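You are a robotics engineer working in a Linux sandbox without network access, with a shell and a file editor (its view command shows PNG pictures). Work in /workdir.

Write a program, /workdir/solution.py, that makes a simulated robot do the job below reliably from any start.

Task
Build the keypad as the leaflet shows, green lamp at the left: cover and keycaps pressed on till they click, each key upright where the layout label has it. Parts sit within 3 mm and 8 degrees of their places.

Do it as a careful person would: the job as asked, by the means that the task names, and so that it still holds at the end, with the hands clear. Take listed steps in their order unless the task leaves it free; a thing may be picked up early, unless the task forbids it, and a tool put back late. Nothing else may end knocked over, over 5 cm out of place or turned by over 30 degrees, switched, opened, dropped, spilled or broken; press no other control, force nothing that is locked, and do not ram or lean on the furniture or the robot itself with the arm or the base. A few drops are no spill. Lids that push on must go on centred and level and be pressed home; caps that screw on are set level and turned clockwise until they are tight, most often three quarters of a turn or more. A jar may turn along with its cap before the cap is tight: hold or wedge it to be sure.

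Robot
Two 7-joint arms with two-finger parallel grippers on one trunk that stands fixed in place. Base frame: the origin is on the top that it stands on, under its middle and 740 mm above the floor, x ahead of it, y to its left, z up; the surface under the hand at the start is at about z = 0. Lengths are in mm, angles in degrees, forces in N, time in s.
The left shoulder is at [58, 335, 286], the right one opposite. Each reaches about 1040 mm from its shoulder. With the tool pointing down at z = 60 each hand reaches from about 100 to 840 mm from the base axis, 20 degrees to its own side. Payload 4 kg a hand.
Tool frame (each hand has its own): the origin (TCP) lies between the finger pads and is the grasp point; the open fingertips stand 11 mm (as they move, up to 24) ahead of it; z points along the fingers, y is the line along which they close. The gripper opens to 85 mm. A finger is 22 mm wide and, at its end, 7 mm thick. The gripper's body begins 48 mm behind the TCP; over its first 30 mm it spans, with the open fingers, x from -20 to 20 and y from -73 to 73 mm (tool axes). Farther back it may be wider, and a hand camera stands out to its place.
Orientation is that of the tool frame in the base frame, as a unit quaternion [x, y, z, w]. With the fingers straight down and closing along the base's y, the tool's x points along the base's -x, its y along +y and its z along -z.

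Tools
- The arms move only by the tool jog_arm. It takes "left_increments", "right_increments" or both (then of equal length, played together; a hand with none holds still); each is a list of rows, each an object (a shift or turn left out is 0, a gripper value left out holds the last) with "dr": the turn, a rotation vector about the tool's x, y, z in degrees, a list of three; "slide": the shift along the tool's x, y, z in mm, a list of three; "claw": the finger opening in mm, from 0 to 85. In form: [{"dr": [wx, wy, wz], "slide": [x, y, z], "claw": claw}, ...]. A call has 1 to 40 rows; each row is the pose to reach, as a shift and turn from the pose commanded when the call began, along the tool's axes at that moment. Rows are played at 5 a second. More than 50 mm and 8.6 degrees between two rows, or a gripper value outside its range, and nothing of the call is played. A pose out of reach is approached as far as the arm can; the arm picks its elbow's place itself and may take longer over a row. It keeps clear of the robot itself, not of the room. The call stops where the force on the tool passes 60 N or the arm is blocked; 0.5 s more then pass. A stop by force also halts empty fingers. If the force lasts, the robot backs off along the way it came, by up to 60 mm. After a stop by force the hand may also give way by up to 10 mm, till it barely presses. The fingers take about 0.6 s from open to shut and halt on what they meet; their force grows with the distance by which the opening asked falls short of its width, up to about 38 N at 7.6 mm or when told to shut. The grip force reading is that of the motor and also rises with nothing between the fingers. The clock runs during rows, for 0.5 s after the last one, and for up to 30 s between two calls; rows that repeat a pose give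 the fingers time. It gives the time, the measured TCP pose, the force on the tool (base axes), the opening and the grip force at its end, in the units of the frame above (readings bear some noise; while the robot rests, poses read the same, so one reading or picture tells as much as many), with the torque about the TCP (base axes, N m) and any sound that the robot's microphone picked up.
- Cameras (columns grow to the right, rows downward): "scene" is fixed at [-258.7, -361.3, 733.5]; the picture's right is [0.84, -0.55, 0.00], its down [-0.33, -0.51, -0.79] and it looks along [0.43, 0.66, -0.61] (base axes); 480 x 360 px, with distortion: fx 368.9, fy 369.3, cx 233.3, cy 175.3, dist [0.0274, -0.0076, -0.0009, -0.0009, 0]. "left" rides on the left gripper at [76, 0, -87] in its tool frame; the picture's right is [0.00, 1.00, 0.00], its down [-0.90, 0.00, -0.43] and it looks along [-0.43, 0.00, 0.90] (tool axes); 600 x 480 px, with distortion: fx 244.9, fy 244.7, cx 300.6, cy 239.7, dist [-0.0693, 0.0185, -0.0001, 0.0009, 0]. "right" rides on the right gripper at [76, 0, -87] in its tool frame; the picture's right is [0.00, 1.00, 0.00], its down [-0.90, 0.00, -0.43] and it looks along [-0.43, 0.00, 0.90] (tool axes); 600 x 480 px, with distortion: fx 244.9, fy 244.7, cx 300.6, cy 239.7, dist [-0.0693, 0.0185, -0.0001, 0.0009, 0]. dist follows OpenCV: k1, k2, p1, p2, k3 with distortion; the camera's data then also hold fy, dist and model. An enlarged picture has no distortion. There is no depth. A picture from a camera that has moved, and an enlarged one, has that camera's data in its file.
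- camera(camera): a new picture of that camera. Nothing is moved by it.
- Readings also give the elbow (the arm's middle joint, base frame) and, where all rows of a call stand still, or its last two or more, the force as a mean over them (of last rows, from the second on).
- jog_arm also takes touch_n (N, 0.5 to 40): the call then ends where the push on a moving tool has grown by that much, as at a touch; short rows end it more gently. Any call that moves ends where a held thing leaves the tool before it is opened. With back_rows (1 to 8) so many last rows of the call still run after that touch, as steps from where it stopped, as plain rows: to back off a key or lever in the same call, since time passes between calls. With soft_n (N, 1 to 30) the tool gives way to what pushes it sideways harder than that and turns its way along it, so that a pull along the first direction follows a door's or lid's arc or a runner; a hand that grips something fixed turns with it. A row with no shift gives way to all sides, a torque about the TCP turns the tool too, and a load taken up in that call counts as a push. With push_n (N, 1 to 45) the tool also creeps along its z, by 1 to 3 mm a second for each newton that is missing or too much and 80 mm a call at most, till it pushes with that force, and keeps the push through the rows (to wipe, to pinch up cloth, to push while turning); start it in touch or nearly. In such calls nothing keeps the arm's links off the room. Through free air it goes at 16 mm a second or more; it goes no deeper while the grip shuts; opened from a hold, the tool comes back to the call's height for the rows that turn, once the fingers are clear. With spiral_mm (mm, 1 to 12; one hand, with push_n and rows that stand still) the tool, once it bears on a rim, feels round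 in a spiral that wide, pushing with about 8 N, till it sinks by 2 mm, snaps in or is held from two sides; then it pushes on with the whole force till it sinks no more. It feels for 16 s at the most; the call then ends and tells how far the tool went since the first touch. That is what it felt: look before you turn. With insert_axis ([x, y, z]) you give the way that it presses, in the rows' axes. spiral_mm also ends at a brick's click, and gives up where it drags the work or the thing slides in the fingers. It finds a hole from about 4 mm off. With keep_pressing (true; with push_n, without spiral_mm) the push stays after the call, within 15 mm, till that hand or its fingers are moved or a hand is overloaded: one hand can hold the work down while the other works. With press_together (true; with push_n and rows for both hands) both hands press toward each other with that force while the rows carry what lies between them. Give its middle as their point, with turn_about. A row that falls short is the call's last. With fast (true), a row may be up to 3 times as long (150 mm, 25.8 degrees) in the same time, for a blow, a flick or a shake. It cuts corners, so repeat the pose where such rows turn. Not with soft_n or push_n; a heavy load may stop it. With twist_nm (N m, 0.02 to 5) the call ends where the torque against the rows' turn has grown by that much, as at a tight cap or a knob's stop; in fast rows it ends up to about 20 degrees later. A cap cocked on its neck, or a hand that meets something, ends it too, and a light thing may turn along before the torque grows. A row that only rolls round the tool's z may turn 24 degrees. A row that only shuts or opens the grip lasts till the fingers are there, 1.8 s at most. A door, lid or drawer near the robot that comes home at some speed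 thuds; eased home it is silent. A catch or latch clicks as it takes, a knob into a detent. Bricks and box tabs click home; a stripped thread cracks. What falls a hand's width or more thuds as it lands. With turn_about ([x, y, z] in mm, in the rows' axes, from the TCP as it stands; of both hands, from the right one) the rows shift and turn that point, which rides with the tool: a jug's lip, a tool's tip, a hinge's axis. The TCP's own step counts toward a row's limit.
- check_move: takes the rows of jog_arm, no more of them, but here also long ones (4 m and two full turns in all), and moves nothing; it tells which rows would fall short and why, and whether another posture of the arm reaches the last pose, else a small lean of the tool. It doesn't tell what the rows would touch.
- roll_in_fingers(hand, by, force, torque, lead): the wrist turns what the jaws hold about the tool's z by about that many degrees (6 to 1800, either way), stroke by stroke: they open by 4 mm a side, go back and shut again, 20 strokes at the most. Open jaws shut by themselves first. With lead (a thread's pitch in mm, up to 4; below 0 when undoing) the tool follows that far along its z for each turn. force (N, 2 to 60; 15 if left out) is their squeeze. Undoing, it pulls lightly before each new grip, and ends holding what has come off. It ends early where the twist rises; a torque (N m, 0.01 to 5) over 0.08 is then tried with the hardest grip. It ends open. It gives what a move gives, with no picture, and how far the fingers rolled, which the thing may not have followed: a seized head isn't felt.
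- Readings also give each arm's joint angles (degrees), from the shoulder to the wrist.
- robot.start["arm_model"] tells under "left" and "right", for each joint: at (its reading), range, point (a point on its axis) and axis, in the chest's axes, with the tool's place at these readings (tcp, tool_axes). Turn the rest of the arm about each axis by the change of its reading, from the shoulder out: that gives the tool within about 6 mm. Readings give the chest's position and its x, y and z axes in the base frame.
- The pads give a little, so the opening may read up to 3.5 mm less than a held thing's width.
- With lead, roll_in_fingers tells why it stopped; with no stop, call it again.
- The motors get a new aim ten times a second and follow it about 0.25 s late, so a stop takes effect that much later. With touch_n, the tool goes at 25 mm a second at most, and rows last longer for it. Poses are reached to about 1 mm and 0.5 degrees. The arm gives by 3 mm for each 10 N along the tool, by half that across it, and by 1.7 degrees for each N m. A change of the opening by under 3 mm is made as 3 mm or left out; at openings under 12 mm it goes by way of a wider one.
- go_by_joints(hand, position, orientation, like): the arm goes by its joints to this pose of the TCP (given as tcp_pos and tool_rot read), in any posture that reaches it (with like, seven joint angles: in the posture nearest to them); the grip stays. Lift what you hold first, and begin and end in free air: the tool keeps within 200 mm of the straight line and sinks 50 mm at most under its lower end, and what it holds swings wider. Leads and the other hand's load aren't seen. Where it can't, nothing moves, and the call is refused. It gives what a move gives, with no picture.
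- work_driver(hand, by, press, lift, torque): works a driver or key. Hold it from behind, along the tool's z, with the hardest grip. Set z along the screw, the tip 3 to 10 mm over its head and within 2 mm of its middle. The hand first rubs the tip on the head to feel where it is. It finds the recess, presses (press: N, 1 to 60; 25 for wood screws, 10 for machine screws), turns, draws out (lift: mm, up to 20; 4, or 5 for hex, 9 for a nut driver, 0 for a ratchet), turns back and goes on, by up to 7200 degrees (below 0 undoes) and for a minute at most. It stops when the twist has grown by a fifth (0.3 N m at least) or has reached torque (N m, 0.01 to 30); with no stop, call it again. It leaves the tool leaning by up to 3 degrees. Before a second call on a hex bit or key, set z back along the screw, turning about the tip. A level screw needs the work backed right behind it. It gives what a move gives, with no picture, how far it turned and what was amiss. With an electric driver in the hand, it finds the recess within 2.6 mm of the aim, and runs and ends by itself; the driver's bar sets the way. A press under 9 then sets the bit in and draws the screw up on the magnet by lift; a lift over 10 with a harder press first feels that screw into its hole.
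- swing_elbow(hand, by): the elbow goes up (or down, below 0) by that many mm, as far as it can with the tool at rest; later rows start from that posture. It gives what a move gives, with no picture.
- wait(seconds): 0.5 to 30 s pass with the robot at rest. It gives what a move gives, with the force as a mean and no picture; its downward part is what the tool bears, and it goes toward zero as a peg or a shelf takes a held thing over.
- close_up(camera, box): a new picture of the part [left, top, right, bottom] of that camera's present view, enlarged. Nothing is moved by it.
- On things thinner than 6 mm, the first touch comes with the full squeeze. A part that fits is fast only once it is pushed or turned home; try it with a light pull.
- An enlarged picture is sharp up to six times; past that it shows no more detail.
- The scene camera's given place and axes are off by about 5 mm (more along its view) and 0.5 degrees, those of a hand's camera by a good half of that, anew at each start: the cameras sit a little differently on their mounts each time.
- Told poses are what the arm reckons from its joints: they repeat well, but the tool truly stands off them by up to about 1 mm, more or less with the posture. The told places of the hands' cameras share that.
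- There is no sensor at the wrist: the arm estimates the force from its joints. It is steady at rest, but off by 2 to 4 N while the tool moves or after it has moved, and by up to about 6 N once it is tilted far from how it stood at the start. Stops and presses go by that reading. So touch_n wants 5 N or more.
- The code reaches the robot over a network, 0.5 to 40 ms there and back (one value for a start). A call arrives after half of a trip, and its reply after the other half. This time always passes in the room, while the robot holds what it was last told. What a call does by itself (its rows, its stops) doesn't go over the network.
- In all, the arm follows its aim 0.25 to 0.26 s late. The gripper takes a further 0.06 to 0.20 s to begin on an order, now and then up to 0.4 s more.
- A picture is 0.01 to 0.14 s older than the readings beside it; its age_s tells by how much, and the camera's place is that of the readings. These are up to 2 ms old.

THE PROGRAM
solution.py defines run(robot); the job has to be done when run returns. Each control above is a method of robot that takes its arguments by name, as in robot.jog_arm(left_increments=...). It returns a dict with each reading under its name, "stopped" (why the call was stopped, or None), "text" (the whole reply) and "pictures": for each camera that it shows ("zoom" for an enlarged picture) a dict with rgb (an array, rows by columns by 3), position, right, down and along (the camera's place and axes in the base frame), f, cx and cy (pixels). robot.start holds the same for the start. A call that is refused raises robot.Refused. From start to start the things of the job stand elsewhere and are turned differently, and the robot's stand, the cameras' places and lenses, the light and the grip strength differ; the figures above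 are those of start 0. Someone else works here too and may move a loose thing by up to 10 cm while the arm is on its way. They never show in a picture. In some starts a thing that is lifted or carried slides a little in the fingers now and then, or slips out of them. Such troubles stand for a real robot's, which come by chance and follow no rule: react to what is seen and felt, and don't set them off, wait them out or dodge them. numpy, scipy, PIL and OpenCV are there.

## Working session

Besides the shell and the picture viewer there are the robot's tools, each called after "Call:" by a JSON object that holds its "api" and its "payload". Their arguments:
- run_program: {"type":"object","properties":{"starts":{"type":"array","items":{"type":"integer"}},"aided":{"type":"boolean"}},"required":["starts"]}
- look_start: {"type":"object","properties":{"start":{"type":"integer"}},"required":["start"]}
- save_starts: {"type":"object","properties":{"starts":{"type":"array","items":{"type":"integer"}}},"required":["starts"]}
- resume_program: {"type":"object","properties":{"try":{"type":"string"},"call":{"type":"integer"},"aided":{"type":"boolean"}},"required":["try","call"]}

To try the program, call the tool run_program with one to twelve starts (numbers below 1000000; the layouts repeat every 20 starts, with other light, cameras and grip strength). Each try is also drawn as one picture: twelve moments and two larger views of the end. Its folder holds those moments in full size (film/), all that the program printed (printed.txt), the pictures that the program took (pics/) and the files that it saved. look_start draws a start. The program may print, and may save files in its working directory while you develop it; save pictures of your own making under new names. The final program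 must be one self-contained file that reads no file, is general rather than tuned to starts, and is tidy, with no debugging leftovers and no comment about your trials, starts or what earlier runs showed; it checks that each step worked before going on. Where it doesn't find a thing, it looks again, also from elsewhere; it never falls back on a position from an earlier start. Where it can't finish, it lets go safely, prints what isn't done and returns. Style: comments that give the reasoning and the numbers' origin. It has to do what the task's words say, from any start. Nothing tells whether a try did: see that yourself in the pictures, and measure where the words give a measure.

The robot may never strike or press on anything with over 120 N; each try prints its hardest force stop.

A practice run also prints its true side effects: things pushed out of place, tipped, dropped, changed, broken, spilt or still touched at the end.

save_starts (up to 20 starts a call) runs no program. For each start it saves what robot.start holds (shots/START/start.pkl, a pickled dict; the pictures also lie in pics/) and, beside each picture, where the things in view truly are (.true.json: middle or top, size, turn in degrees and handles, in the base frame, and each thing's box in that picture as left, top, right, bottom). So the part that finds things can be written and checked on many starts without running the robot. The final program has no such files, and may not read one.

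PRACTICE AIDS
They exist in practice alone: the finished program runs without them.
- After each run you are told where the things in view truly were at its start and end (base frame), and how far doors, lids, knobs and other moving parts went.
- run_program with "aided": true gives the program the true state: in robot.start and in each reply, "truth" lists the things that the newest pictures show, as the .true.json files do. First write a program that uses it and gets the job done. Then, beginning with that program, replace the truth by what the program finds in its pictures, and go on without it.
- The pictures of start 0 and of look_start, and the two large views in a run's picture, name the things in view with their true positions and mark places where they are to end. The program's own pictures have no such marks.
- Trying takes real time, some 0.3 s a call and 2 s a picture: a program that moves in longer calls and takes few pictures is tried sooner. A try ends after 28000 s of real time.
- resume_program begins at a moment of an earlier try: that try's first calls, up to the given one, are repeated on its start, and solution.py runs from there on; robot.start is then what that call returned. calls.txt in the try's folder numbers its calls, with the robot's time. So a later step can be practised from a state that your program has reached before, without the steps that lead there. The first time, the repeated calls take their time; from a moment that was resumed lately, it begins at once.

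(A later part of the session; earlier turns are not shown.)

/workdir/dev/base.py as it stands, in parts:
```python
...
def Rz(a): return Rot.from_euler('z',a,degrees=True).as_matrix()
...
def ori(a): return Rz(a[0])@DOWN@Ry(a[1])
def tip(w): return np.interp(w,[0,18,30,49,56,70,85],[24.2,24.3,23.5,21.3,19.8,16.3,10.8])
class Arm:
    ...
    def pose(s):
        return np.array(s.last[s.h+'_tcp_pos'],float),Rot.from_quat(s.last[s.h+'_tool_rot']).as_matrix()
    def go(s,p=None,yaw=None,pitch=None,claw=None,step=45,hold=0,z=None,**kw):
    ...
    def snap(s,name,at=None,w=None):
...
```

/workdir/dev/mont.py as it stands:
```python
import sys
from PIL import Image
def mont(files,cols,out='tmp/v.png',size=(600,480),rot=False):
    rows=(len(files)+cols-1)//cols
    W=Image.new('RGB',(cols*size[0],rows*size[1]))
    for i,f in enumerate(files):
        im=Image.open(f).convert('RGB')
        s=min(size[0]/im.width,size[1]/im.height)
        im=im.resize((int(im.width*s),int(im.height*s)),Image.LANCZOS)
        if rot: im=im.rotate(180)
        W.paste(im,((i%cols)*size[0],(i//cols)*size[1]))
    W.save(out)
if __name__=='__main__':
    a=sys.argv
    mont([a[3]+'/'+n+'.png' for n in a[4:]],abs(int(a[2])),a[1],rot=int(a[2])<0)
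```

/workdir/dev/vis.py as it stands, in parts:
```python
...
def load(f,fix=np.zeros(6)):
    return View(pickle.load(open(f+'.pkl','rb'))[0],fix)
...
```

View /workdir/tmp/v.png

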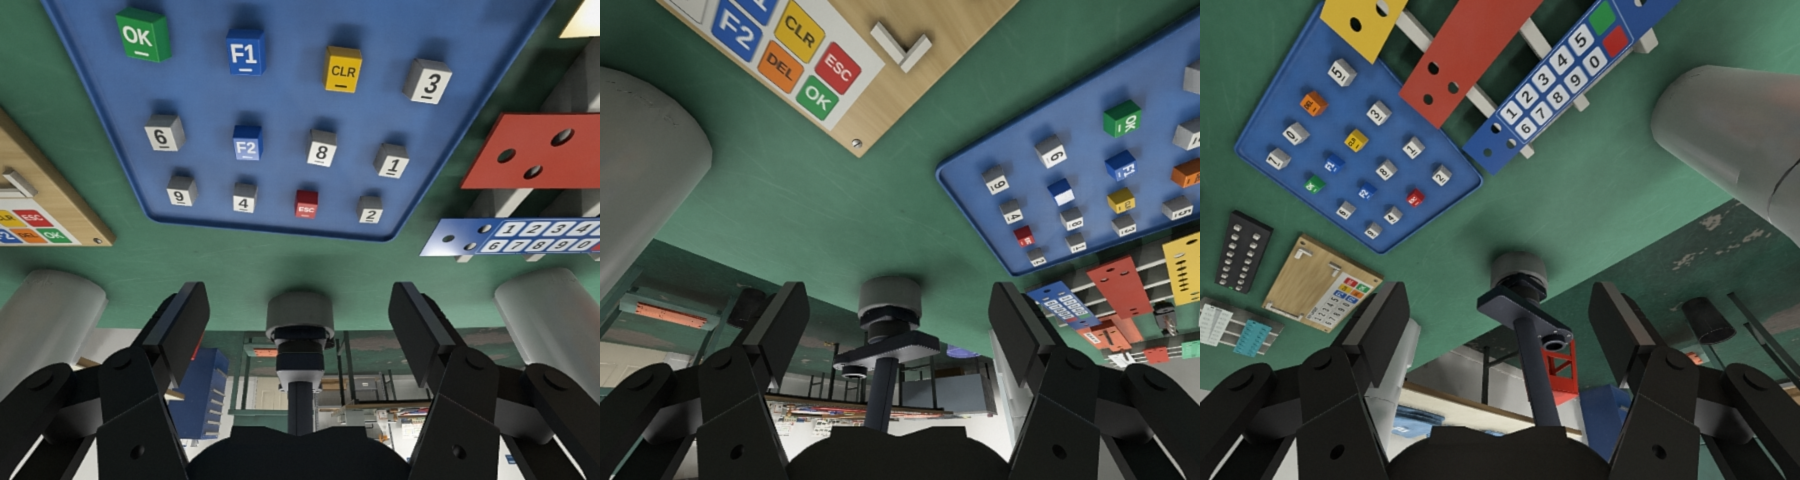

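View /workdir/start0/pics/000_scene.png

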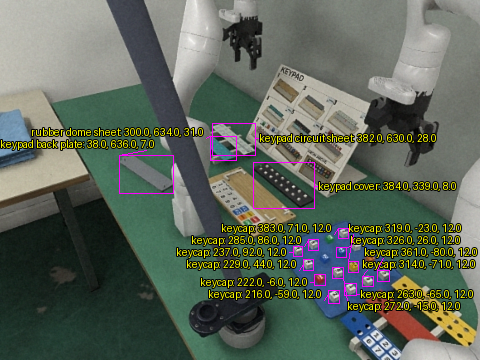

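```bash
cd /workdir && python3 - <<'E'
import pickle,json
s=pickle.load(open('shots/0/start.pkl','rb'))
print(s.keys())
t=json.load(open('shots/0/pics/000_scene.true.json'))
print(type(t))
for x in (t if isinstance(t,list) else t['things'] if 'things' in t else t.items()): print(str(x)[:400])
print(s['arm_model'])
E
cat runs/006_start0/solution.py | tail -42
```

```text
dict_keys(['stopped', 'text', 'time', 'left_tcp_pos', 'left_tool_rot', 'left_force', 'left_moment', 'left_width', 'left_grasp_force', 'left_joint angles', 'left_elbow', 'right_tcp_pos', 'right_tool_rot', 'right_force', 'right_moment', 'right_width', 'right_grasp_force', 'right_joint angles', 'right_elbow', 'chest position', 'chest axes', 'pictures', 'arm_model'])
<class 'dict'>
{'name': 'keypad back plate', 'centre': [38.0, 636.0, 7.0], 'size': [248.0, 56.0, 15.0], 'yaw': 105.0, 'tilt': 0, 'foot_top_z': [0.0, 15.0], 'box': [119, 155, 173, 193]}
{'name': 'keypad circuit sheet', 'centre': [382.0, 630.0, 28.0], 'size': [229.0, 49.0, 1.0], 'yaw': -91.0, 'tilt': 0, 'foot_top_z': [28.0, 29.0], 'box': [212, 123, 255, 155]}
{'name': 'rubber dome sheet', 'centre': [300.0, 634.0, 31.0], 'size': [229.0, 49.0, 6.0], 'yaw': -89.0, 'tilt': 0, 'foot_top_z': [28.0, 34.0], 'box': [210, 136, 236, 160]}
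{'name': 'keypad cover', 'centre': [384.0, 339.0, 8.0], 'size': [236.0, 56.0, 16.0], 'yaw': -89.0, 'tilt': 0, 'foot_top_z': [0.0, 16.0], 'box': [253, 162, 314, 208]}
{'name': 'keycap', 'centre': [263.0, -65.0, 12.0], 'size': [18.0, 18.0, 15.0], 'yaw': -99.0, 'tilt': 0, 'foot_top_z': [4.0, 19.0], 'box': [344, 283, 356, 295]}
{'name': 'keycap', 'centre': [216.0, -59.0, 12.0], 'size': [18.0, 18.0, 15.0], 'yaw': -93.0, 'tilt': 0, 'foot_top_z': [4.0, 19.0], 'box': [328, 290, 339, 303]}
{'name': 'keycap', 'centre': [314.0, -71.0, 12.0], 'size': [18.0, 18.0, 15.0], 'yaw': -96.0, 'tilt': 0, 'foot_top_z': [4.0, 19.0], 'box': [362, 276, 373, 286]}
{'name': 'keycap', 'centre': [229.0, 44.0, 12.0], 'size': [18.0, 18.0, 15.0], 'yaw': -101.0, 'tilt': 0, 'foot_top_z': [4.0, 19.0], 'box': [303, 259, 313, 270]}
{'name': 'keycap', 'centre': [361.0, -80.0, 12.0], 'size': [18.0, 18.0, 15.0], 'yaw': -96.0, 'tilt': 0, 'foot_top_z': [4.0, 19.0], 'box': [377, 270, 389, 281]}
{'name': 'keycap', 'centre': [326.0, 26.0, 12.0], 'size': [18.0, 18.0, 15.0], 'yaw': -93.0, 'tilt': 0, 'foot_top_z': [4.0, 19.0], 'box': [336, 247, 346, 257]}
{'name': 'keycap', 'centre': [319.0, -23.0, 12.0], 'size': [18.0, 18.0, 15.0], 'yaw': -95.0, 'tilt': 0, 'foot_top_z': [4.0, 19.0], 'box': [348, 261, 358, 272]}
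{'name': 'keycap', 'centre': [222.0, -6.0, 12.0], 'size': [18.0, 18.0, 15.0], 'yaw': -99.0, 'tilt': 0, 'foot_top_z': [4.0, 19.0], 'box': [314, 274, 325, 285]}
{'name': 'keycap', 'centre': [285.0, 86.0, 12.0], 'size': [18.0, 18.0, 15.0], 'yaw': -94.0, 'tilt': 0, 'foot_top_z': [4.0, 19.0], 'box': [308, 239, 318, 250]}
{'name': 'keycap', 'centre': [383.0, 71.0, 12.0], 'size': [18.0, 18.0, 15.0], 'yaw': -95.0, 'tilt': 0, 'foot_top_z': [4.0, 19.0], 'box': [338, 228, 348, 238]}
{'name': 'keycap', 'centre': [272.0, -15.0, 12.0], 'size': [18.0, 18.0, 15.0], 'yaw': -102.0, 'tilt': 0, 'foot_top_z': [4.0, 19.0], 'box': [332, 267, 343, 278]}
{'name': 'keycap', 'centre': [237.0, 92.0, 12.0], 'size': [18.0, 18.0, 15.0], 'yaw': -98.0, 'tilt': 0, 'foot_top_z': [4.0, 19.0], 'box': [293, 246, 302, 256]}
{'left': {'at': [-23.42, 22.46, 23.59, 79.43, -8.96, 79.96, -132.99], 'range': [[-175.0, 175.0], [-126.0, 126.0], [-175.0, 175.0], [2.0, 145.0], [-175.0, 175.0], [-117.0, 117.0], [-175.0, 175.0]], 'point': [[60.0, 330.0, -128.3], [57.9, 334.9, 0.0], [129.1, 372.7, 194.5], [207.3, 400.3, 387.9], [351.9, 545.9, 350.5], [423.2, 622.0, 332.0], [423.3, 621.8, 164.6]], 'axis': [[0.0, 0.0, -1.0], [-0.3975, 0.9176, 0.0], [0.3506, 0.1519, 0.9241], [-0.7036, 0.6939, 0.1529], [0.6719, 0.7198, -0.1746], [-0.7311, 0.6823, -0.0005], [0.0001, -0.0006, -1.0]], 'slides': [False, False, False, False, False, False, False], 'tcp': [423.3, 621.7, 22.5], 'tool_axes': [[-1.0, 0.0006, -0.0001], [0.0006, 1.0, -0.0006], [0.0001, -0.0006, -1.0]]}, 'right': {'at': [46.72, 21.04, 0.24, 78.53, -0.06, 80.37, 133.48], 'range': [[-175.0, 175.0], [-126.0, 126.0], [-175.0, 175.0], [2.0, 145.0], [-175.0, 175.0], [-117.0, 117.0], [-175.0, 175.0]], 'point': [[60.0, -330.0, -128.3], [63.9, -333.7, 0.0], [120.3, -283.1, 196.4],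 [167.5, -223.7, 392.7], [304.4, -70.3, 358.1], [376.2, 5.6, 340.5], [376.2, 5.8, 173.0]], 'axis': [[0.0, 0.0, 1.0], [-0.728, 0.6856, 0.0], [-0.2461, -0.2613, -0.9334], [-0.7253, 0.6884, -0.0015], [-0.679, -0.715, 0.1662], [-0.7252, 0.6885, -0.0005], [-0.001, -0.0004, 1.0]], 'slides': [False, False, False, False, False, False, False], 'tcp': [376.4, 5.8, 31.0], 'tool_axes': [[-1.0, 0.0007, -0.001], [0.0007, 1.0, 0.0004], [0.001, 0.0004, -1.0]]}}
    return [int(u-w/2),int(v-h/2),int(u+w/2),int(v+h/2)]
def look_at(P,yaw,pitch,dist):
    """TCP such that camera's ray 12 deg above its axis hits P at dist"""
    R=ori([yaw,pitch]); a=np.radians(25.5-14)
    d=R@np.array([-np.sin(a),0,np.cos(a)])
    return np.array(P,float)-d*dist-R@np.array([76,0,-87.])
def run(robot):
    L=Arm(robot,'left')
    J=np.array([274.98,337.7,0])
    def settle(p):
        for i in range(2):
            e=np.array(p)-L.pose()[0]
            if np.abs(e[:2]).max()<0.3: break
            L.go(L.p+[e[0],e[1],0],hold=1)
    def job(name,c,a,u,zgrip,w0,w1,zplace,flip,rise,push=None):
        yaw=a-180*flip; yp=-90-180*flip
        if yaw-np.degrees(np.arctan2(c[1]-330,c[0]-60))<-355: yaw+=360
        g=np.array([*c,0])+Rz(a)@[u,0,0]
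        L.go(z=150); L.go(g+[0,0,150],yaw,0,claw=w0)
        L.go(g+[0,0,zgrip+25]); L.go(g+[0,0,zgrip],step=8,hold=1); settle(g+[0,0,zgrip])
        L.snap(name+'0')
        L.go(claw=w1,hold=3)
        L.snap(name+'1')
        L.go(z=zgrip+10,step=5); L.go(z=100)
        L.snap(name+'2')
        t=J+Rz(-90)@[u,0,0]
        if name=='plate': L.go([250,520,100],(yaw+yp)/2)
        L.go(t+[0,0,100],yp)
        L.go(z=zplace+rise,step=20,hold=1); settle(t)
        L.snap(name+'3')
        L.go(z=zplace-2,step=0.7,touch_n=6)
        L.snap(name+'4')
        if push:
            for i in range(4): L.go(z=L.p[2]-2,step=1,hold=1)
            L.go(z=L.p[2]+6,step=2)
        L.go(claw=w0-6,hold=2)
        L.go(z=zplace+15,step=5); L.go(z=130)
        L.snap(name+'5')
    job('plate',(39.84,629.93),104.52,0,21,70,45,33,1,12)
    job('circ',(381.96,630.45),-91,22,28+21.3-3,64,46,20+21.3-3+3,1,12)
    job('dome',(300.25,634.47),-88.96,22,28+21.3-3,64,46,20+21.3-3+3,1,12)
    job('cover',(383.69,338.88),-88.72,0,22,70,45,22+22,1,14,True)
```

```bash
cd /workdir && cp dev/base.py solution.py && cat >> solution.py <<'E'
def run(robot):
    L=Arm(robot,'left'); R=Arm(robot,'right')
    R.go([350,-300,330],-90); R.go([180,-660,330],-180)
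    J=np.array([274.98,337.7,0])
    def settle(p):
        for i in range(2):
            e=np.array(p)-L.pose()[0]
            if np.abs(e[:2]).max()<0.3: break
            L.go(L.p+[e[0],e[1],0],hold=1)
    def job(name,c,a,u,pitch,zlow,w0,w1,wid,zplace,rise):
        # zlow: height of lowest fingertip corner
        yaw=a-180
        if yaw-np.degrees(np.arctan2(c[1]-330,c[0]-60))<-355: yaw+=360
        t=np.radians(pitch); drop=tip(wid)*np.cos(t)+11*abs(np.sin(t))
        off=ori([yaw,pitch])@[0,0,tip(wid)]; off[2]=0
        g=np.array([*c,0])+Rz(a)@[u,0,0]-off
        zgrip=zlow+drop
        L.go(z=150); L.go(g+[0,0,150],yaw,pitch,claw=w0)
        L.go(g+[0,0,zgrip+25]); L.go(g+[0,0,zgrip],step=8,hold=1); settle(g+[0,0,zgrip])
        L.snap(name+'0')
        L.go(claw=w1,hold=3)
        L.snap(name+'1')
        L.go(z=zgrip+10,step=5); L.go(z=100)
        L.snap(name+'2')
        t=J+Rz(-90-a)@(g-[*c,0])
        if name=='plate': L.go([300,520,100],(yaw-270)/2)
        else: L.go([340,400,100],-270)
        L.go(t+[0,0,100],-270)
        L.go(z=zplace+drop+rise,step=20,hold=1); settle(t)
        L.snap(name+'3')
        L.go(z=zplace+drop-2,step=0.7,touch_n=6)
        L.snap(name+'4')
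        L.go(claw=w0-6,hold=2)
        L.go(z=zplace+drop+15,step=5); L.go(z=130)
        L.snap(name+'5')
    job('plate',(39.84,629.93),104.52,55,-20,1.5,70,45,56,13.5,12)
    job('circ',(381.96,630.45),-91,42,-22,24,64,46,49,20,12)
    job('dome',(300.25,634.47),-88.96,42,-22,24,64,46,49,20,12)
    L.go([330,300,150],-270,0); L.snap('end')
E
```

```text
(no output)
```

Call:
{"api": "run_program", "payload": {"starts": [0], "aided": true}}

```text
start 0: the program ran to its end; ended at 89 s after 74 calls; force stops 0; side effects: none; picture: runs/010_start0/film.png
truly, at the start (base frame, mm): keypad back plate middle [38.0, 636.0, 7.0], turned 105.0 degrees; keypad circuit sheet middle [382.0, 630.0, 28.0], turned -91.0 degrees; rubber dome sheet middle [300.0, 634.0, 31.0], turned -89.0 degrees; keypad cover middle [384.0, 339.0, 8.0], turned -89.0 degrees; keycap middle [263.0, -65.0, 12.0], turned -99.0 degrees; keycap middle [216.0, -59.0, 12.0], turned -93.0 degrees; keycap middle [314.0, -71.0, 12.0], turned -96.0 degrees; keycap middle [229.0, 44.0, 12.0], turned -101.0 degrees; keycap middle [361.0, -80.0, 12.0], turned -96.0 degrees; keycap middle [326.0, 26.0, 12.0], turned -93.0 degrees; keycap middle [319.0, -23.0, 12.0], turned -95.0 degrees; keycap middle [222.0, -6.0, 12.0], turned -99.0 degrees; keycap middle [285.0, 86.0, 12.0], turned -94.0 degrees; keycap middle [383.0, 71.0, 12.0], turned -95.0 degrees; keycap middle [272.0, -15.0, 12.0], turned -102.0 degrees; keycap middle [237.0, 92.0, 12.0], turned -98.0 degrees
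truly, at the end (base frame, mm): keypad back plate middle [275.0, 332.0, 19.0], turned -90.0 degrees; keypad circuit sheet middle [275.0, 337.0, 20.0], turned -90.0 degrees; rubber dome sheet middle [301.0, 634.0, 31.0], turned -89.0 degrees; keypad cover middle [384.0, 339.0, 8.0], turned -89.0 degrees; keycap middle [263.0, -65.0, 12.0], turned -99.0 degrees; keycap middle [216.0, -59.0, 12.0], turned -93.0 degrees; keycap middle [314.0, -71.0, 12.0], turned -96.0 degrees; keycap middle [229.0, 44.0, 12.0], turned -101.0 degrees; keycap middle [361.0, -80.0, 12.0], turned -96.0 degrees; keycap middle [326.0, 26.0, 12.0], turned -93.0 degrees; keycap middle [319.0, -23.0, 12.0], turned -95.0 degrees; keycap middle [222.0, -6.0, 12.0], turned -99.0 degrees; keycap middle [285.0, 86.0, 12.0], turned -94.0 degrees; keycap middle [383.0, 71.0, 12.0], turned -95.0 degrees; keycap middle [272.0, -15.0, 12.0], turned -102.0 degrees; keycap middle [237.0, 92.0, 12.0], turned -98.0 degrees
o [301.16 584.5   47.87] [-268.96  -22.  ] -> [301.6 584.3  46.6] aerr [-0.24 -0.09 -0.15] F [0.8, 0.4, 3.0] M [-0.12, 0.14, 0.21] w 64.1 0.2 t 68.6  
l go [300.71 584.7   47.87] [-268.96  -22.  ] -> [300.7 585.1  46.9] aerr [-0.22 -0.11 -0.07] F [1.7, 0.2, 2.9] M [-0.16, 0.11, 0.11] w 64.1 0.2 t 69.5  
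l go [301.17 584.1   47.87] [-268.96  -22.  ] -> [301.5 584.5  46.6] aerr [-0.22 -0.11 -0.07] F [0.3, 0.1, 2.7] M [-0.16, -0.15, 0.08] w 64.4 0.2 t 70.4  
l go [301.17 584.1   47.87] [-268.96  -22.  ] -> [301.5 584.5  46.6] aerr [-0.22 -0.11 -0.07] F [0.4, -0.2, 2.5] M [-0.06, -0.14, 0.08] w 46.8 0.5 t 72.0  
l go [301.17 584.1   57.87] [-268.96  -22.  ] -> [301.2 584.6  57.1] aerr [-0.14 -0.19 -0.09] F [-0.8, -0.1, 1.0] M [-0.09, 0.02, -0.19] w 46.4 0.2 t 72.9  
l go [301.17 584.1  100.  ] [-268.96  -22.  ] -> [301.3 584.   99. ] aerr [-0.16 -0.17 -0.17] F [-1.1, -0.3, 1.7] M [0.0, -0.14, -0.09] w 46.4 0.0 t 73.6  
l go [340. 400. 100.] [-270.  -22.] -> [339.8 400.   99.2] aerr [ 0.1  -0.11  0.14] F [0.7, 2.9, 1.2] M [-0.58, 0.15, 0.11] w 46.4 0.0 t 75.2  
l go [274.98 287.72 100.  ] [-270.  -22.] -> [274.5 287.3 100.1] aerr [ 0.1  -0.43  0.08] F [-0.4, 0.1, 1.0] M [-0.07, 0.17, -0.16] w 46.4 0.3 t 76.3  
l go [274.98 287.72  55.87] [-270.  -22.] -> [274.7 288.4  55.2] aerr [-0.06  0.05  0.17] F [-0.6, 1.8, 2.7] M [-0.48, -0.11, 0.16] w 46.4 0.2 t 77.6  
l go [275.26 287.04  55.87] [-270.  -22.] -> [275.4 287.7  54.7] aerr [-0.22 -0.11  0.14] F [-1.7, 0.9, 2.5] M [-0.39, -0.23, 0.1] w 46.4 0.2 t 78.5  
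l go [274.84 287.06  55.87] [-270.  -22.] -> [274.9 286.6  54.8] aerr [-0.22 -0.11  0.14] F [-2.1, 0.5, 2.8] M [-0.32, -0.19, -0.07] w 46.4 0.1 t 79.4  
l go [274.84 287.06  41.87] [-270.  -22.] -> [274.9 287.2  44.2] aerr [-0.16 -0.05  0.24] F [-0.3, -0.1, 1.9] M [-0.21, -0.15, -0.11] w 47.2 1.3 t 84.2 stopped in row 21 (left hand): the force on the tool changed by as muc 
l go [274.9 287.2  44.2] [-270.  -22.] -> [274.8 287.3  44. ] aerr [-0.16 -0.05  0.24] F [0.1, 0.6, 1.6] M [-0.3, -0.11, 0.0] w 58.0 0.1 t 85.7  
l go [274.9  287.2   58.87] [-270.  -22.] -> [274.7 287.   58.7] aerr [-0.22 -0.11  0.14] F [-0.4, 1.4, -0.8] M [-0.03, -0.04, -0.06] w 58.0 0.1 t 86.8  
l go [274.9 287.2 130. ] [-270.  -22.] -> [274.1 286.8 130.1] aerr [-0.22 -0.11  0.14] F [-0.5, 0.1, 0.6] M [-0.07, 0.02, -0.14] w 58.0 0.0 t 87.9  
l go [330. 300. 150.] [-270.    0.] -> [330.1 300.6 149.7] aerr [-0.08 -0.08 -0.16] F [-2.7, -1.2, 2.4] M [0.12, -0.37, 0.03] w 58.0 0.0 t 89.1
```

```bash
cd /workdir && cut -c1-230 runs/010_start0/printed.txt | sed -n 3,45p; python3 dev/mont.py tmp/v.png 3 runs/010_start0 plate3 plate5 circ1 circ2 circ3 circ5 dome0 dome1 dome2
```

```text
l go [423.6 621.7 150. ] [-0.  0.] -> [423.  620.9 149.8] aerr [-0.11  0.11  0.  ] F [1.1, -2.1, 1.7] M [0.23, 0.08, 0.07] w 85.1 0.1 t 8.1  
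l go [ 24.35 689.73 150.  ] [-75.48 -20.  ] -> [ 24.5 689.7 150.6] aerr [-0.2   0.09  0.13] F [-1.0, -2.9, 2.1] M [0.49, -0.18, 0.05] w 70.4 0.0 t 11.5  
l go [ 24.35 689.73  48.87] [-75.48 -20.  ] -> [ 24.1 690.6  49.4] aerr [-0.2   0.09  0.13] F [-0.9, -2.7, 2.5] M [0.49, -0.01, 0.24] w 70.4 0.0 t 13.4  
l go [ 24.35 689.73  23.87] [-75.48 -20.  ] -> [ 24.3 689.8  23.9] aerr [-0.2   0.09  0.13] F [-1.3, -1.0, 2.8] M [0.14, -0.17, 0.33] w 70.4 0.0 t 14.9  
l go [ 24.35 689.73  23.87] [-75.48 -20.  ] -> [ 24.3 689.7  23.9] aerr [-0.04  0.11  0.14] F [-2.8, -1.6, 4.1] M [0.4, -0.38, 0.29] w 56.0 36.8 t 16.7  
l go [ 24.35 689.73  33.87] [-75.48 -20.  ] -> [ 23.8 689.8  34.2] aerr [-0.04  0.11  0.14] F [-0.9, 0.2, -0.3] M [-0.12, -0.13, 0.04] w 56.0 37.0 t 17.6  
l go [ 24.35 689.73 100.  ] [-75.48 -20.  ] -> [ 23.8 690.  100.3] aerr [-0.04  0.11  0.14] F [-0.4, -0.2, -0.4] M [0.0, 0.11, -0.07] w 56.0 37.1 t 18.5  
l go [300. 520. 100.] [-172.74  -20.  ] -> [300.  519.6 100.2] aerr [ 0.21 -0.14 -0.19] F [-2.2, -1.4, 0.7] M [-0.08, -0.37, 0.01] w 56.0 36.7 t 21.6  
l go [274.98 275.93 100.  ] [-270.  -20.] -> [274.1 276.  100.6] aerr [-0.29 -0.15 -0.11] F [-1.7, 0.7, 0.1] M [-0.23, 0.06, -0.03] w 56.0 36.6 t 24.8  
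l go [274.98 275.93  47.87] [-270.  -20.] -> [274.  276.1  48.6] aerr [-0.29 -0.17  0.05] F [-0.9, 0.8, 1.4] M [-0.33, -0.28, 0.05] w 56.0 36.4 t 26.1  
l go [275.96 275.76  47.87] [-270.  -20.] -> [274.9 275.5  48.5] aerr [-0.3  -0.03  0.16] F [-2.4, 0.8, 0.6] M [-0.27, -0.32, 0.06] w 56.0 37.0 t 27.0  
l go [276.04 276.18  47.87] [-270.  -20.] -> [275.3 276.5  48. ] aerr [-0.3  -0.03  0.16] F [-1.3, 0.5, -0.4] M [-0.09, -0.27, 0.12] w 56.0 36.9 t 27.9  
l go [276.04 276.18  33.87] [-270.  -20.] -> [275.1 275.6  37.4] aerr [0.2  0.13 0.19] F [0.3, -0.8, 0.1] M [-0.17, 0.03, 0.09] w 56.0 36.8 t 32.2 stopped in row 19 (left hand): the force on the tool changed by as muc 
l go [275.1 275.6  37.4] [-270.  -20.] -> [275.2 275.6  37.3] aerr [-0.05 -0.28  0.2 ] F [-0.7, -0.2, 1.2] M [-0.18, -0.09, -0.1] w 64.1 0.0 t 33.6  
l go [275.1  275.6   50.87] [-270.  -20.] -> [274.8 276.1  50.5] aerr [-0.05 -0.28  0.2 ] F [-0.9, 0.6, -1.8] M [-0.01, -0.07, -0.17] w 64.1 0.0 t 34.7  
l go [275.1 275.6 130. ] [-270.  -20.] -> [275.2 276.4 129.8] aerr [-0.13 -0.17  0.05] F [-0.9, 0.4, 0.8] M [-0.3, -0.2, -0.18] w 64.1 0.0 t 35.8  
l go [275.1 275.6 150. ] [-270.  -20.] -> [275.  276.  149.6] aerr [-0.13 -0.17  0.05] F [-0.6, -0.5, -0.5] M [0.04, -0.18, -0.11] w 64.1 0.0 t 36.5  
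l go [381.09 580.48 150.  ] [-271.  -22.] -> [381.8 580.2 149.4] aerr [-0.06  0.14 -0.13] F [-0.7, -0.4, 1.1] M [-0.12, -0.08, 0.05] w 64.1 0.1 t 39.4  
l go [381.09 580.48  72.87] [-271.  -22.] -> [382.  581.   71.7] aerr [-0.06  0.14 -0.13] F [-1.9, 1.0, 1.8] M [-0.33, -0.31, -0.11] w 64.1 0.1 t 41.1  
l go [381.09 580.48  47.87] [-271.  -22.] -> [381.7 580.8  47.3] aerr [-0.06  0.14 -0.13] F [-1.4, -0.7, 2.6] M [0.1, -0.13, 0.17] w 64.1 0.1 t 42.6  
l go [380.48 580.16  47.87] [-271.  -22.] -> [381.8 580.9  47.5] aerr [-0.16  0.2  -0.03] F [-1.5, -0.9, 2.6] M [0.14, -0.13, 0.16] w 64.1 0.0 t 43.5  
l go [379.76 579.74  47.87] [-271.  -22.] -> [381.1 580.1  47.5] aerr [-0.06  0.14 -0.13] F [-1.8, 0.6, 1.2] M [-0.05, -0.14, 0.18] w 64.1 0.0 t 44.4  
l go [379.76 579.74  47.87] [-271.  -22.] -> [381.1 580.1  47.6] aerr [-0.06  0.14 -0.13] F [-1.8, 0.2, 1.3] M [0.02, -0.11, 0.19] w 48.8 18.2 t 46.2  
l go [379.76 579.74  57.87] [-271.  -22.] -> [380.4 580.2  57.3] aerr [-0.16  0.2  -0.03] F [-0.1, 0.4, -0.2] M [-0.13, 0.04, -0.12] w 48.8 17.7 t 47.1  
l go [379.76 579.74 100.  ] [-271.  -22.] -> [380.5 579.7  99.9] aerr [-0.16  0.2  -0.03] F [-0.2, -0.5, 0.8] M [-0.05, -0.16, -0.02] w 48.8 17.7 t 47.8  
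l go [340. 400. 100.] [-270.  -22.] -> [340.5 400.3 100.1] aerr [-0.16  0.02 -0.08] F [-2.0, 0.3, -0.4] M [0.1, -0.24, -0.09] w 48.8 18.1 t 49.5  
l go [274.98 287.72 100.  ] [-270.  -22.] -> [275.1 288.   99.6] aerr [-0.08 -0.06 -0.09] F [-0.3, 2.8, 1.5] M [-0.53, 0.05, 0.18] w 48.8 18.2 t 50.6  
l go [274.98 287.72  55.87] [-270.  -22.] -> [275.6 287.9  55.8] aerr [-0.16  0.02 -0.08] F [-1.2, 0.7, 1.6] M [-0.25, -0.2, 0.13] w 48.8 17.8 t 51.9  
l go [274.36 287.54  55.87] [-270.  -22.] -> [275.5 287.9  55.8] aerr [-0.16 -0.14 -0.11] F [-1.3, 0.6, 1.7] M [-0.25, -0.21, 0.14] w 48.8 18.0 t 52.8  
l go [273.84 287.36  55.87] [-270.  -22.] -> [275.1 287.1  55.5] aerr [-0.16 -0.14 -0.11] F [-0.1, 1.4, 1.6] M [-0.32, -0.06, 0.22] w 48.8 18.3 t 53.7  
l go [273.84 287.36  41.87] [-270.  -22.] -> [274.8 287.3  43.9] aerr [-0.14 -0.   -0.  ] F [-0.8, 0.3, 3.9] M [-0.36, -0.01, -0.08] w 48.8 17.9 t 58.7 stopped in row 21 (left hand): the force on the tool changed by as muc 
l go [274.8 287.3  43.9] [-270.  -22.] -> [274.8 287.3  43.9] aerr [-0.14 -0.   -0.  ] F [-1.1, 0.5, 2.9] M [-0.35, -0.01, -0.11] w 58.0 0.0 t 60.0  
l go [274.8  287.3   58.87] [-270.  -22.] -> [274.1 287.4  58.5] aerr [-0.22 -0.08 -0.02] F [-0.5, 1.4, -0.3] M [-0.29, -0.04, -0.24] w 58.0 0.0 t 61.1  
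l go [274.8 287.3 130. ] [-270.  -22.] -> [274.4 286.9 130.1] aerr [-0.32 -0.14 -0.11] F [0.3, 0.5, -0.7] M [-0.1, 0.16, -0.06] w 58.0 0.2 t 62.0  
l go [274.8 287.3 150. ] [-270.  -22.] -> [274.4 287.3 150.1] aerr [-0.24 -0.06 -0.09] F [-1.0, -0.1, 0.0] M [0.08, 0.0, -0.3] w 58.0 0.0 t 62.8  
l go [301.16 584.5  150.  ] [-268.96  -22.  ] -> [301.7 583.5 149.3] aerr [-0.22 -0.11 -0.07] F [-2.4, -0.1, 1.5] M [-0.08, -0.42, -0.2] w 64.1 0.0 t 65.4  
l go [301.16 584.5   72.87] [-268.96  -22.  ] -> [301.2 585.   72. ] aerr [-0.22 -0.11 -0.07] F [-0.2, 1.2, 1.3] M [-0.29, 0.01, 0.18] w 64.1 0.0 t 67.1  
l go [301.16 584.5   47.87] [-268.96  -22.  ] -> [301.6 584.3  46.6] aerr [-0.24 -0.09 -0.15] F [0.8, 0.4, 3.0] M [-0.12, 0.14, 0.21] w 64.1 0.2 t 68.6  
l go [300.71 584.7   47.87] [-268.96  -22.  ] -> [300.7 585.1  46.9] aerr [-0.22 -0.11 -0.07] F [1.7, 0.2, 2.9] M [-0.16, 0.11, 0.11] w 64.1 0.2 t 69.5  
l go [301.17 584.1   47.87] [-268.96  -22.  ] -> [301.5 584.5  46.6] aerr [-0.22 -0.11 -0.07] F [0.3, 0.1, 2.7] M [-0.16, -0.15, 0.08] w 64.4 0.2 t 70.4  
l go [301.17 584.1   47.87] [-268.96  -22.  ] -> [301.5 584.5  46.6] aerr [-0.22 -0.11 -0.07] F [0.4, -0.2, 2.5] M [-0.06, -0.14, 0.08] w 46.8 0.5 t 72.0  
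l go [301.17 584.1   57.87] [-268.96  -22.  ] -> [301.2 584.6  57.1] aerr [-0.14 -0.19 -0.09] F [-0.8, -0.1, 1.0] M [-0.09, 0.02, -0.19] w 46.4 0.2 t 72.9  
l go [301.17 584.1  100.  ] [-268.96  -22.  ] -> [301.3 584.   99. ] aerr [-0.16 -0.17 -0.17] F [-1.1, -0.3, 1.7] M [0.0, -0.14, -0.09] w 46.4 0.0 t 73.6  
```

View /workdir/tmp/v.png

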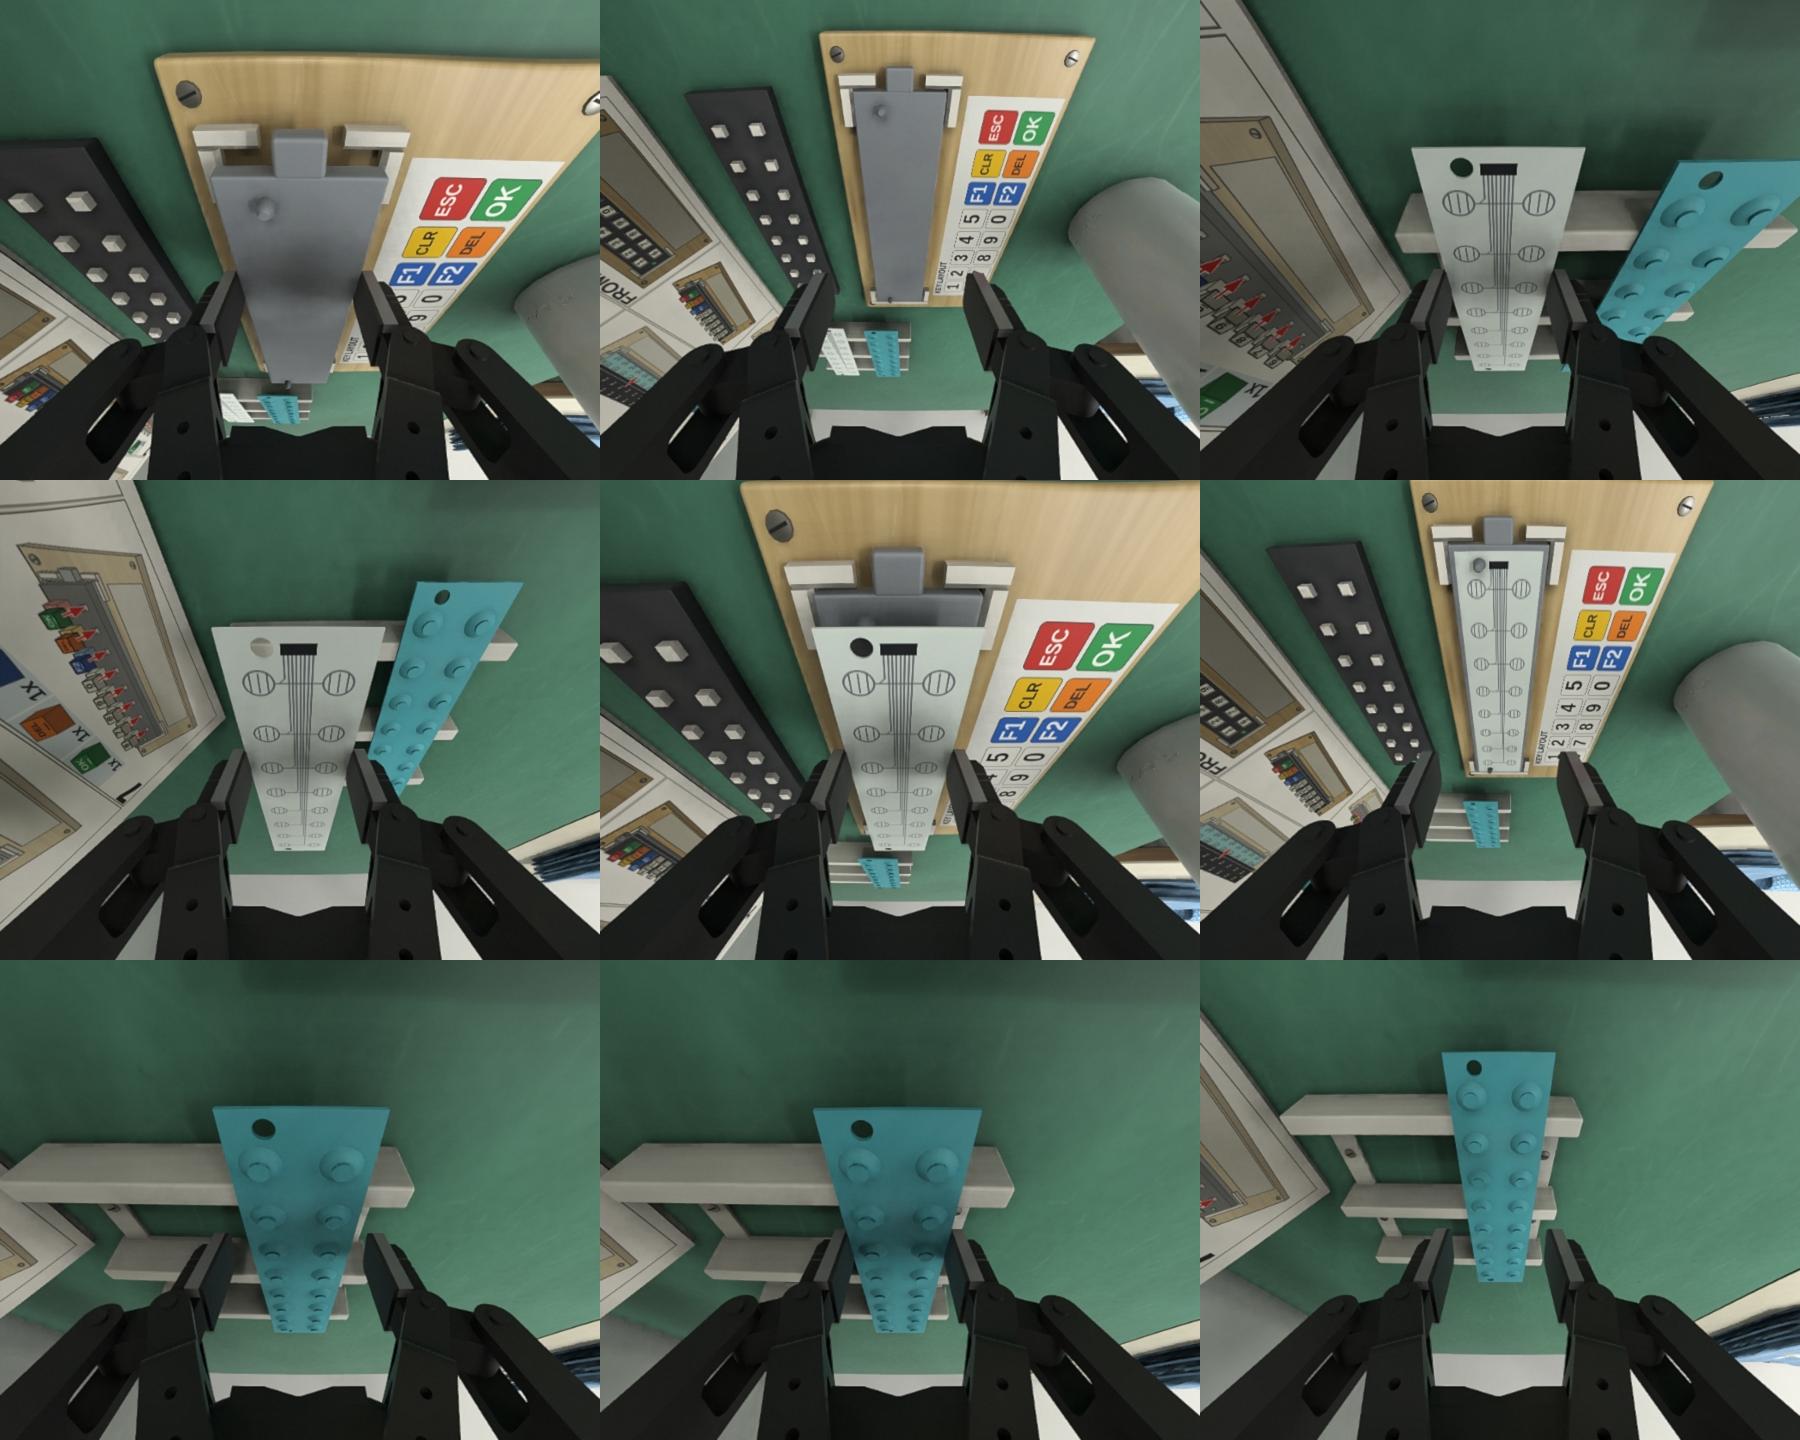

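```bash
cd /workdir && cut -c1-120 runs/010_start0/calls.txt | sed -n 48,66p
```

```text
48 62.0 s camera
49 62.8 s jog_arm
50 65.4 s jog_arm
51 67.1 s jog_arm
52 68.6 s jog_arm
53 69.5 s jog_arm
54 70.4 s jog_arm
55 70.4 s camera
56 72.0 s jog_arm
57 72.0 s camera
58 72.9 s jog_arm
59 73.6 s jog_arm
60 73.6 s camera
61 75.2 s jog_arm
62 76.3 s jog_arm
63 77.6 s jog_arm
64 78.5 s jog_arm
65 79.4 s jog_arm
66 79.4 s camera
```

```bash
cd /workdir && cp dev/base.py solution.py && cat >> solution.py <<'E'
def run(robot):
    print(robot.start.keys())
    L=Arm(robot,'left'); L.p=np.array([301.17,584.1,47.87]); L.a=np.array([-268.96,-22]); L.R=ori(L.a)
    for w in (46,43,40):
        L.go(claw=w,hold=3); L.snap('d%d'%w)
        if L.last['left_grasp_force']>10: break
    L.go(z=58,step=5); L.go(z=100); L.snap('up')
    L.go([340,400,100],-270)
    t=np.array([274.98,287.72,0])
    L.go(t+[0,0,100]); L.go(z=56,step=20,hold=1)
    for i in range(2):
        e=t-L.pose()[0]; L.go(L.p+[e[0],e[1],0],hold=1)
    L.snap('over')
    L.go(z=41.87,step=0.7,touch_n=6); L.snap('down')
    L.go(claw=58,hold=2); L.go(z=59,step=5); L.go(z=130); L.snap('done')
    L.go([384,339,150],-270,0,claw=70); L.go(z=70); r=L.snap('cov'); print([t for t in r['truth'] if 'cover' in t['name']])
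E
```

```text
(no output)
```

Call:
{"api": "resume_program", "payload": {"try": "runs/010_start0", "call": 54, "aided": true}}

```text
start 0: the program ran to its end; ended at 93 s after 24 calls; force stops 0; side effects: none; picture: runs/011_start0/film.png
truly, at the start (base frame, mm): keypad back plate middle [38.0, 636.0, 7.0], turned 105.0 degrees; keypad circuit sheet middle [382.0, 630.0, 28.0], turned -91.0 degrees; rubber dome sheet middle [300.0, 634.0, 31.0], turned -89.0 degrees; keypad cover middle [384.0, 339.0, 8.0], turned -89.0 degrees; keycap middle [263.0, -65.0, 12.0], turned -99.0 degrees; keycap middle [216.0, -59.0, 12.0], turned -93.0 degrees; keycap middle [314.0, -71.0, 12.0], turned -96.0 degrees; keycap middle [229.0, 44.0, 12.0], turned -101.0 degrees; keycap middle [361.0, -80.0, 12.0], turned -96.0 degrees; keycap middle [326.0, 26.0, 12.0], turned -93.0 degrees; keycap middle [319.0, -23.0, 12.0], turned -95.0 degrees; keycap middle [222.0, -6.0, 12.0], turned -99.0 degrees; keycap middle [285.0, 86.0, 12.0], turned -94.0 degrees; keycap middle [383.0, 71.0, 12.0], turned -95.0 degrees; keycap middle [272.0, -15.0, 12.0], turned -102.0 degrees; keycap middle [237.0, 92.0, 12.0], turned -98.0 degrees
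truly, at the end (base frame, mm): keypad back plate middle [275.0, 332.0, 19.0], turned -90.0 degrees; keypad circuit sheet middle [275.0, 337.0, 20.0], turned -90.0 degrees; rubber dome sheet middle [300.0, 634.0, 31.0], turned -89.0 degrees; keypad cover middle [384.0, 339.0, 8.0], turned -89.0 degrees; keycap middle [263.0, -65.0, 12.0], turned -99.0 degrees; keycap middle [216.0, -59.0, 12.0], turned -93.0 degrees; keycap middle [314.0, -71.0, 12.0], turned -96.0 degrees; keycap middle [229.0, 44.0, 12.0], turned -101.0 degrees; keycap middle [361.0, -80.0, 12.0], turned -96.0 degrees; keycap middle [326.0, 26.0, 12.0], turned -93.0 degrees; keycap middle [319.0, -23.0, 12.0], turned -95.0 degrees; keycap middle [222.0, -6.0, 12.0], turned -99.0 degrees; keycap middle [285.0, 86.0, 12.0], turned -94.0 degrees; keycap middle [383.0, 71.0, 12.0], turned -95.0 degrees; keycap middle [272.0, -15.0, 12.0], turned -102.0 degrees; keycap middle [237.0, 92.0, 12.0], turned -98.0 degrees
] w 46.4 0.8 t 71.9  
l go [301.17 584.1   47.87] [-268.96  -22.  ] -> [301.5 584.4  46.6] aerr [-0.22 -0.11 -0.07] F [0.2, 0.2, 2.5] M [-0.09, -0.14, 0.04] w 43.2 0.4 t 73.5  
l go [301.17 584.1   47.87] [-268.96  -22.  ] -> [301.4 584.4  46.5] aerr [-0.22 -0.11 -0.07] F [0.3, 0.0, 2.3] M [-0.06, -0.13, 0.04] w 40.0 0.2 t 75.0  
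l go [301.17 584.1   58.  ] [-268.96  -22.  ] -> [301.5 584.8  57.2] aerr [-0.16 -0.17 -0.17] F [-0.6, 0.4, 1.3] M [-0.16, 0.06, -0.28] w 39.6 0.0 t 76.2  
l go [301.17 584.1  100.  ] [-268.96  -22.  ] -> [301.1 584.5  98.8] aerr [-0.06 -0.08 -0.23] F [-1.0, 0.7, 0.9] M [-0.29, -0.22, -0.12] w 39.6 0.0 t 76.9  
l go [340. 400. 100.] [-270.  -22.] -> [339.7 399.4  99.4] aerr [0.17 0.32 0.06] F [-1.2, 0.6, 1.5] M [-0.39, -0.09, 0.01] w 39.6 0.0 t 78.4  
l go [274.98 287.72 100.  ] [-270.  -22.] -> [274.4 287.8  99.3] aerr [ 0.1  -0.21 -0.21] F [-0.2, 0.6, 1.5] M [-0.07, 0.21, -0.12] w 39.6 0.0 t 79.5  
l go [274.98 287.72  56.  ] [-270.  -22.] -> [274.8 288.   55.1] aerr [-0.08  0.09 -0.06] F [-0.7, 1.1, 1.7] M [-0.14, -0.18, 0.21] w 39.6 0.0 t 80.8  
l go [275.16 287.44  56.  ] [-270.  -22.] -> [274.9 288.   55.3] aerr [-0.06  0.08  0.02] F [-0.7, 1.0, 1.7] M [-0.12, -0.2, 0.19] w 39.6 0.1 t 81.7  
l go [275.24 287.16  56.  ] [-270.  -22.] -> [274.9 288.   55.3] aerr [-0.08  0.09 -0.06] F [-0.7, 1.0, 1.7] M [-0.12, -0.19, 0.21] w 39.6 0.1 t 82.6  
l go [275.24 287.16  41.87] [-270.  -22.] -> [275.6 287.1  45.8] aerr [-0.06  0.08  0.02] F [-2.2, 0.2, 2.0] M [-0.14, -0.14, 0.01] w 39.6 0.0 t 86.8 stopped in row 18 (left hand): the force on the tool changed by as muc 
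l go [275.6 287.1  45.8] [-270.  -22.] -> [275.6 287.1  45.8] aerr [-0.06  0.08  0.02] F [-2.2, 0.5, 1.0] M [-0.13, -0.14, 0.0] w 57.6 0.2 t 88.1  
l go [275.6 287.1  59. ] [-270.  -22.] -> [275.  287.   58.7] aerr [-0.14 -0.   -0.  ] F [-1.1, 0.2, -0.4] M [-0.05, -0.19, -0.19] w 57.6 0.1 t 89.2  
l go [275.6 287.1 130. ] [-270.  -22.] -> [275.  287.3 129.7] aerr [-0.14 -0.   -0.  ] F [-1.2, 1.1, 0.1] M [-0.43, -0.12, -0.07] w 57.6 0.1 t 90.3  
l go [384. 339. 150.] [-270.    0.] -> [383.3 339.7 149.6] aerr [-0.32 -0.   -0.  ] F [-1.9, -0.3, 2.1] M [-0.03, -0.39, -0.03] w 70.7 0.1 t 91.7  
l go [384. 339.  70.] [-270.    0.] -> [383.2 338.8  69.3] aerr [-0.24  0.08 -0.16] F [-1.9, -0.1, 1.4] M [-0.06, -0.29, 0.14] w 70.7 0.1 t 92.6  
[{'name': 'keypad cover', 'centre': [384.0, 339.0, 8.0], 'size': [236.0, 56.0, 16.0], 'yaw': -89.0, 'tilt': 0, 'foot_top_z': [0.0, 16.0]}]
```

```bash
cd /workdir && head -3 runs/011_start0/printed.txt | cut -c1-600; python3 dev/mont.py tmp/v.png 2 runs/011_start0 d46 d43 d40 up
```

```text
dict_keys(['stopped', 'text', 'time', 'left_tcp_pos', 'left_tool_rot', 'left_force', 'left_moment', 'left_width', 'left_grasp_force', 'left_joint angles', 'left_elbow', 'right_tcp_pos', 'right_tool_rot', 'right_force', 'right_moment', 'right_width', 'right_grasp_force', 'right_joint angles', 'right_elbow', "left joints allow a turn about the tool's z of", 'chest position', 'chest axes', 'truth', 'pictures', 'arm_model'])
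l go [301.17 584.1   47.87] [-268.96  -22.  ] -> [301.5 584.4  46.7] aerr [-0.22 -0.11 -0.07] F [0.5, -0.1, 2.7] M [-0.11, -0.15, 0.09] w 46.4 0.8 t 71.9  
l go [301.17 584.1   47.87] [-268.96  -22.  ] -> [301.5 584.4  46.6] aerr [-0.22 -0.11 -0.07] F [0.2, 0.2, 2.5] M [-0.09, -0.14, 0.04] w 43.2 0.4 t 73.5  
```

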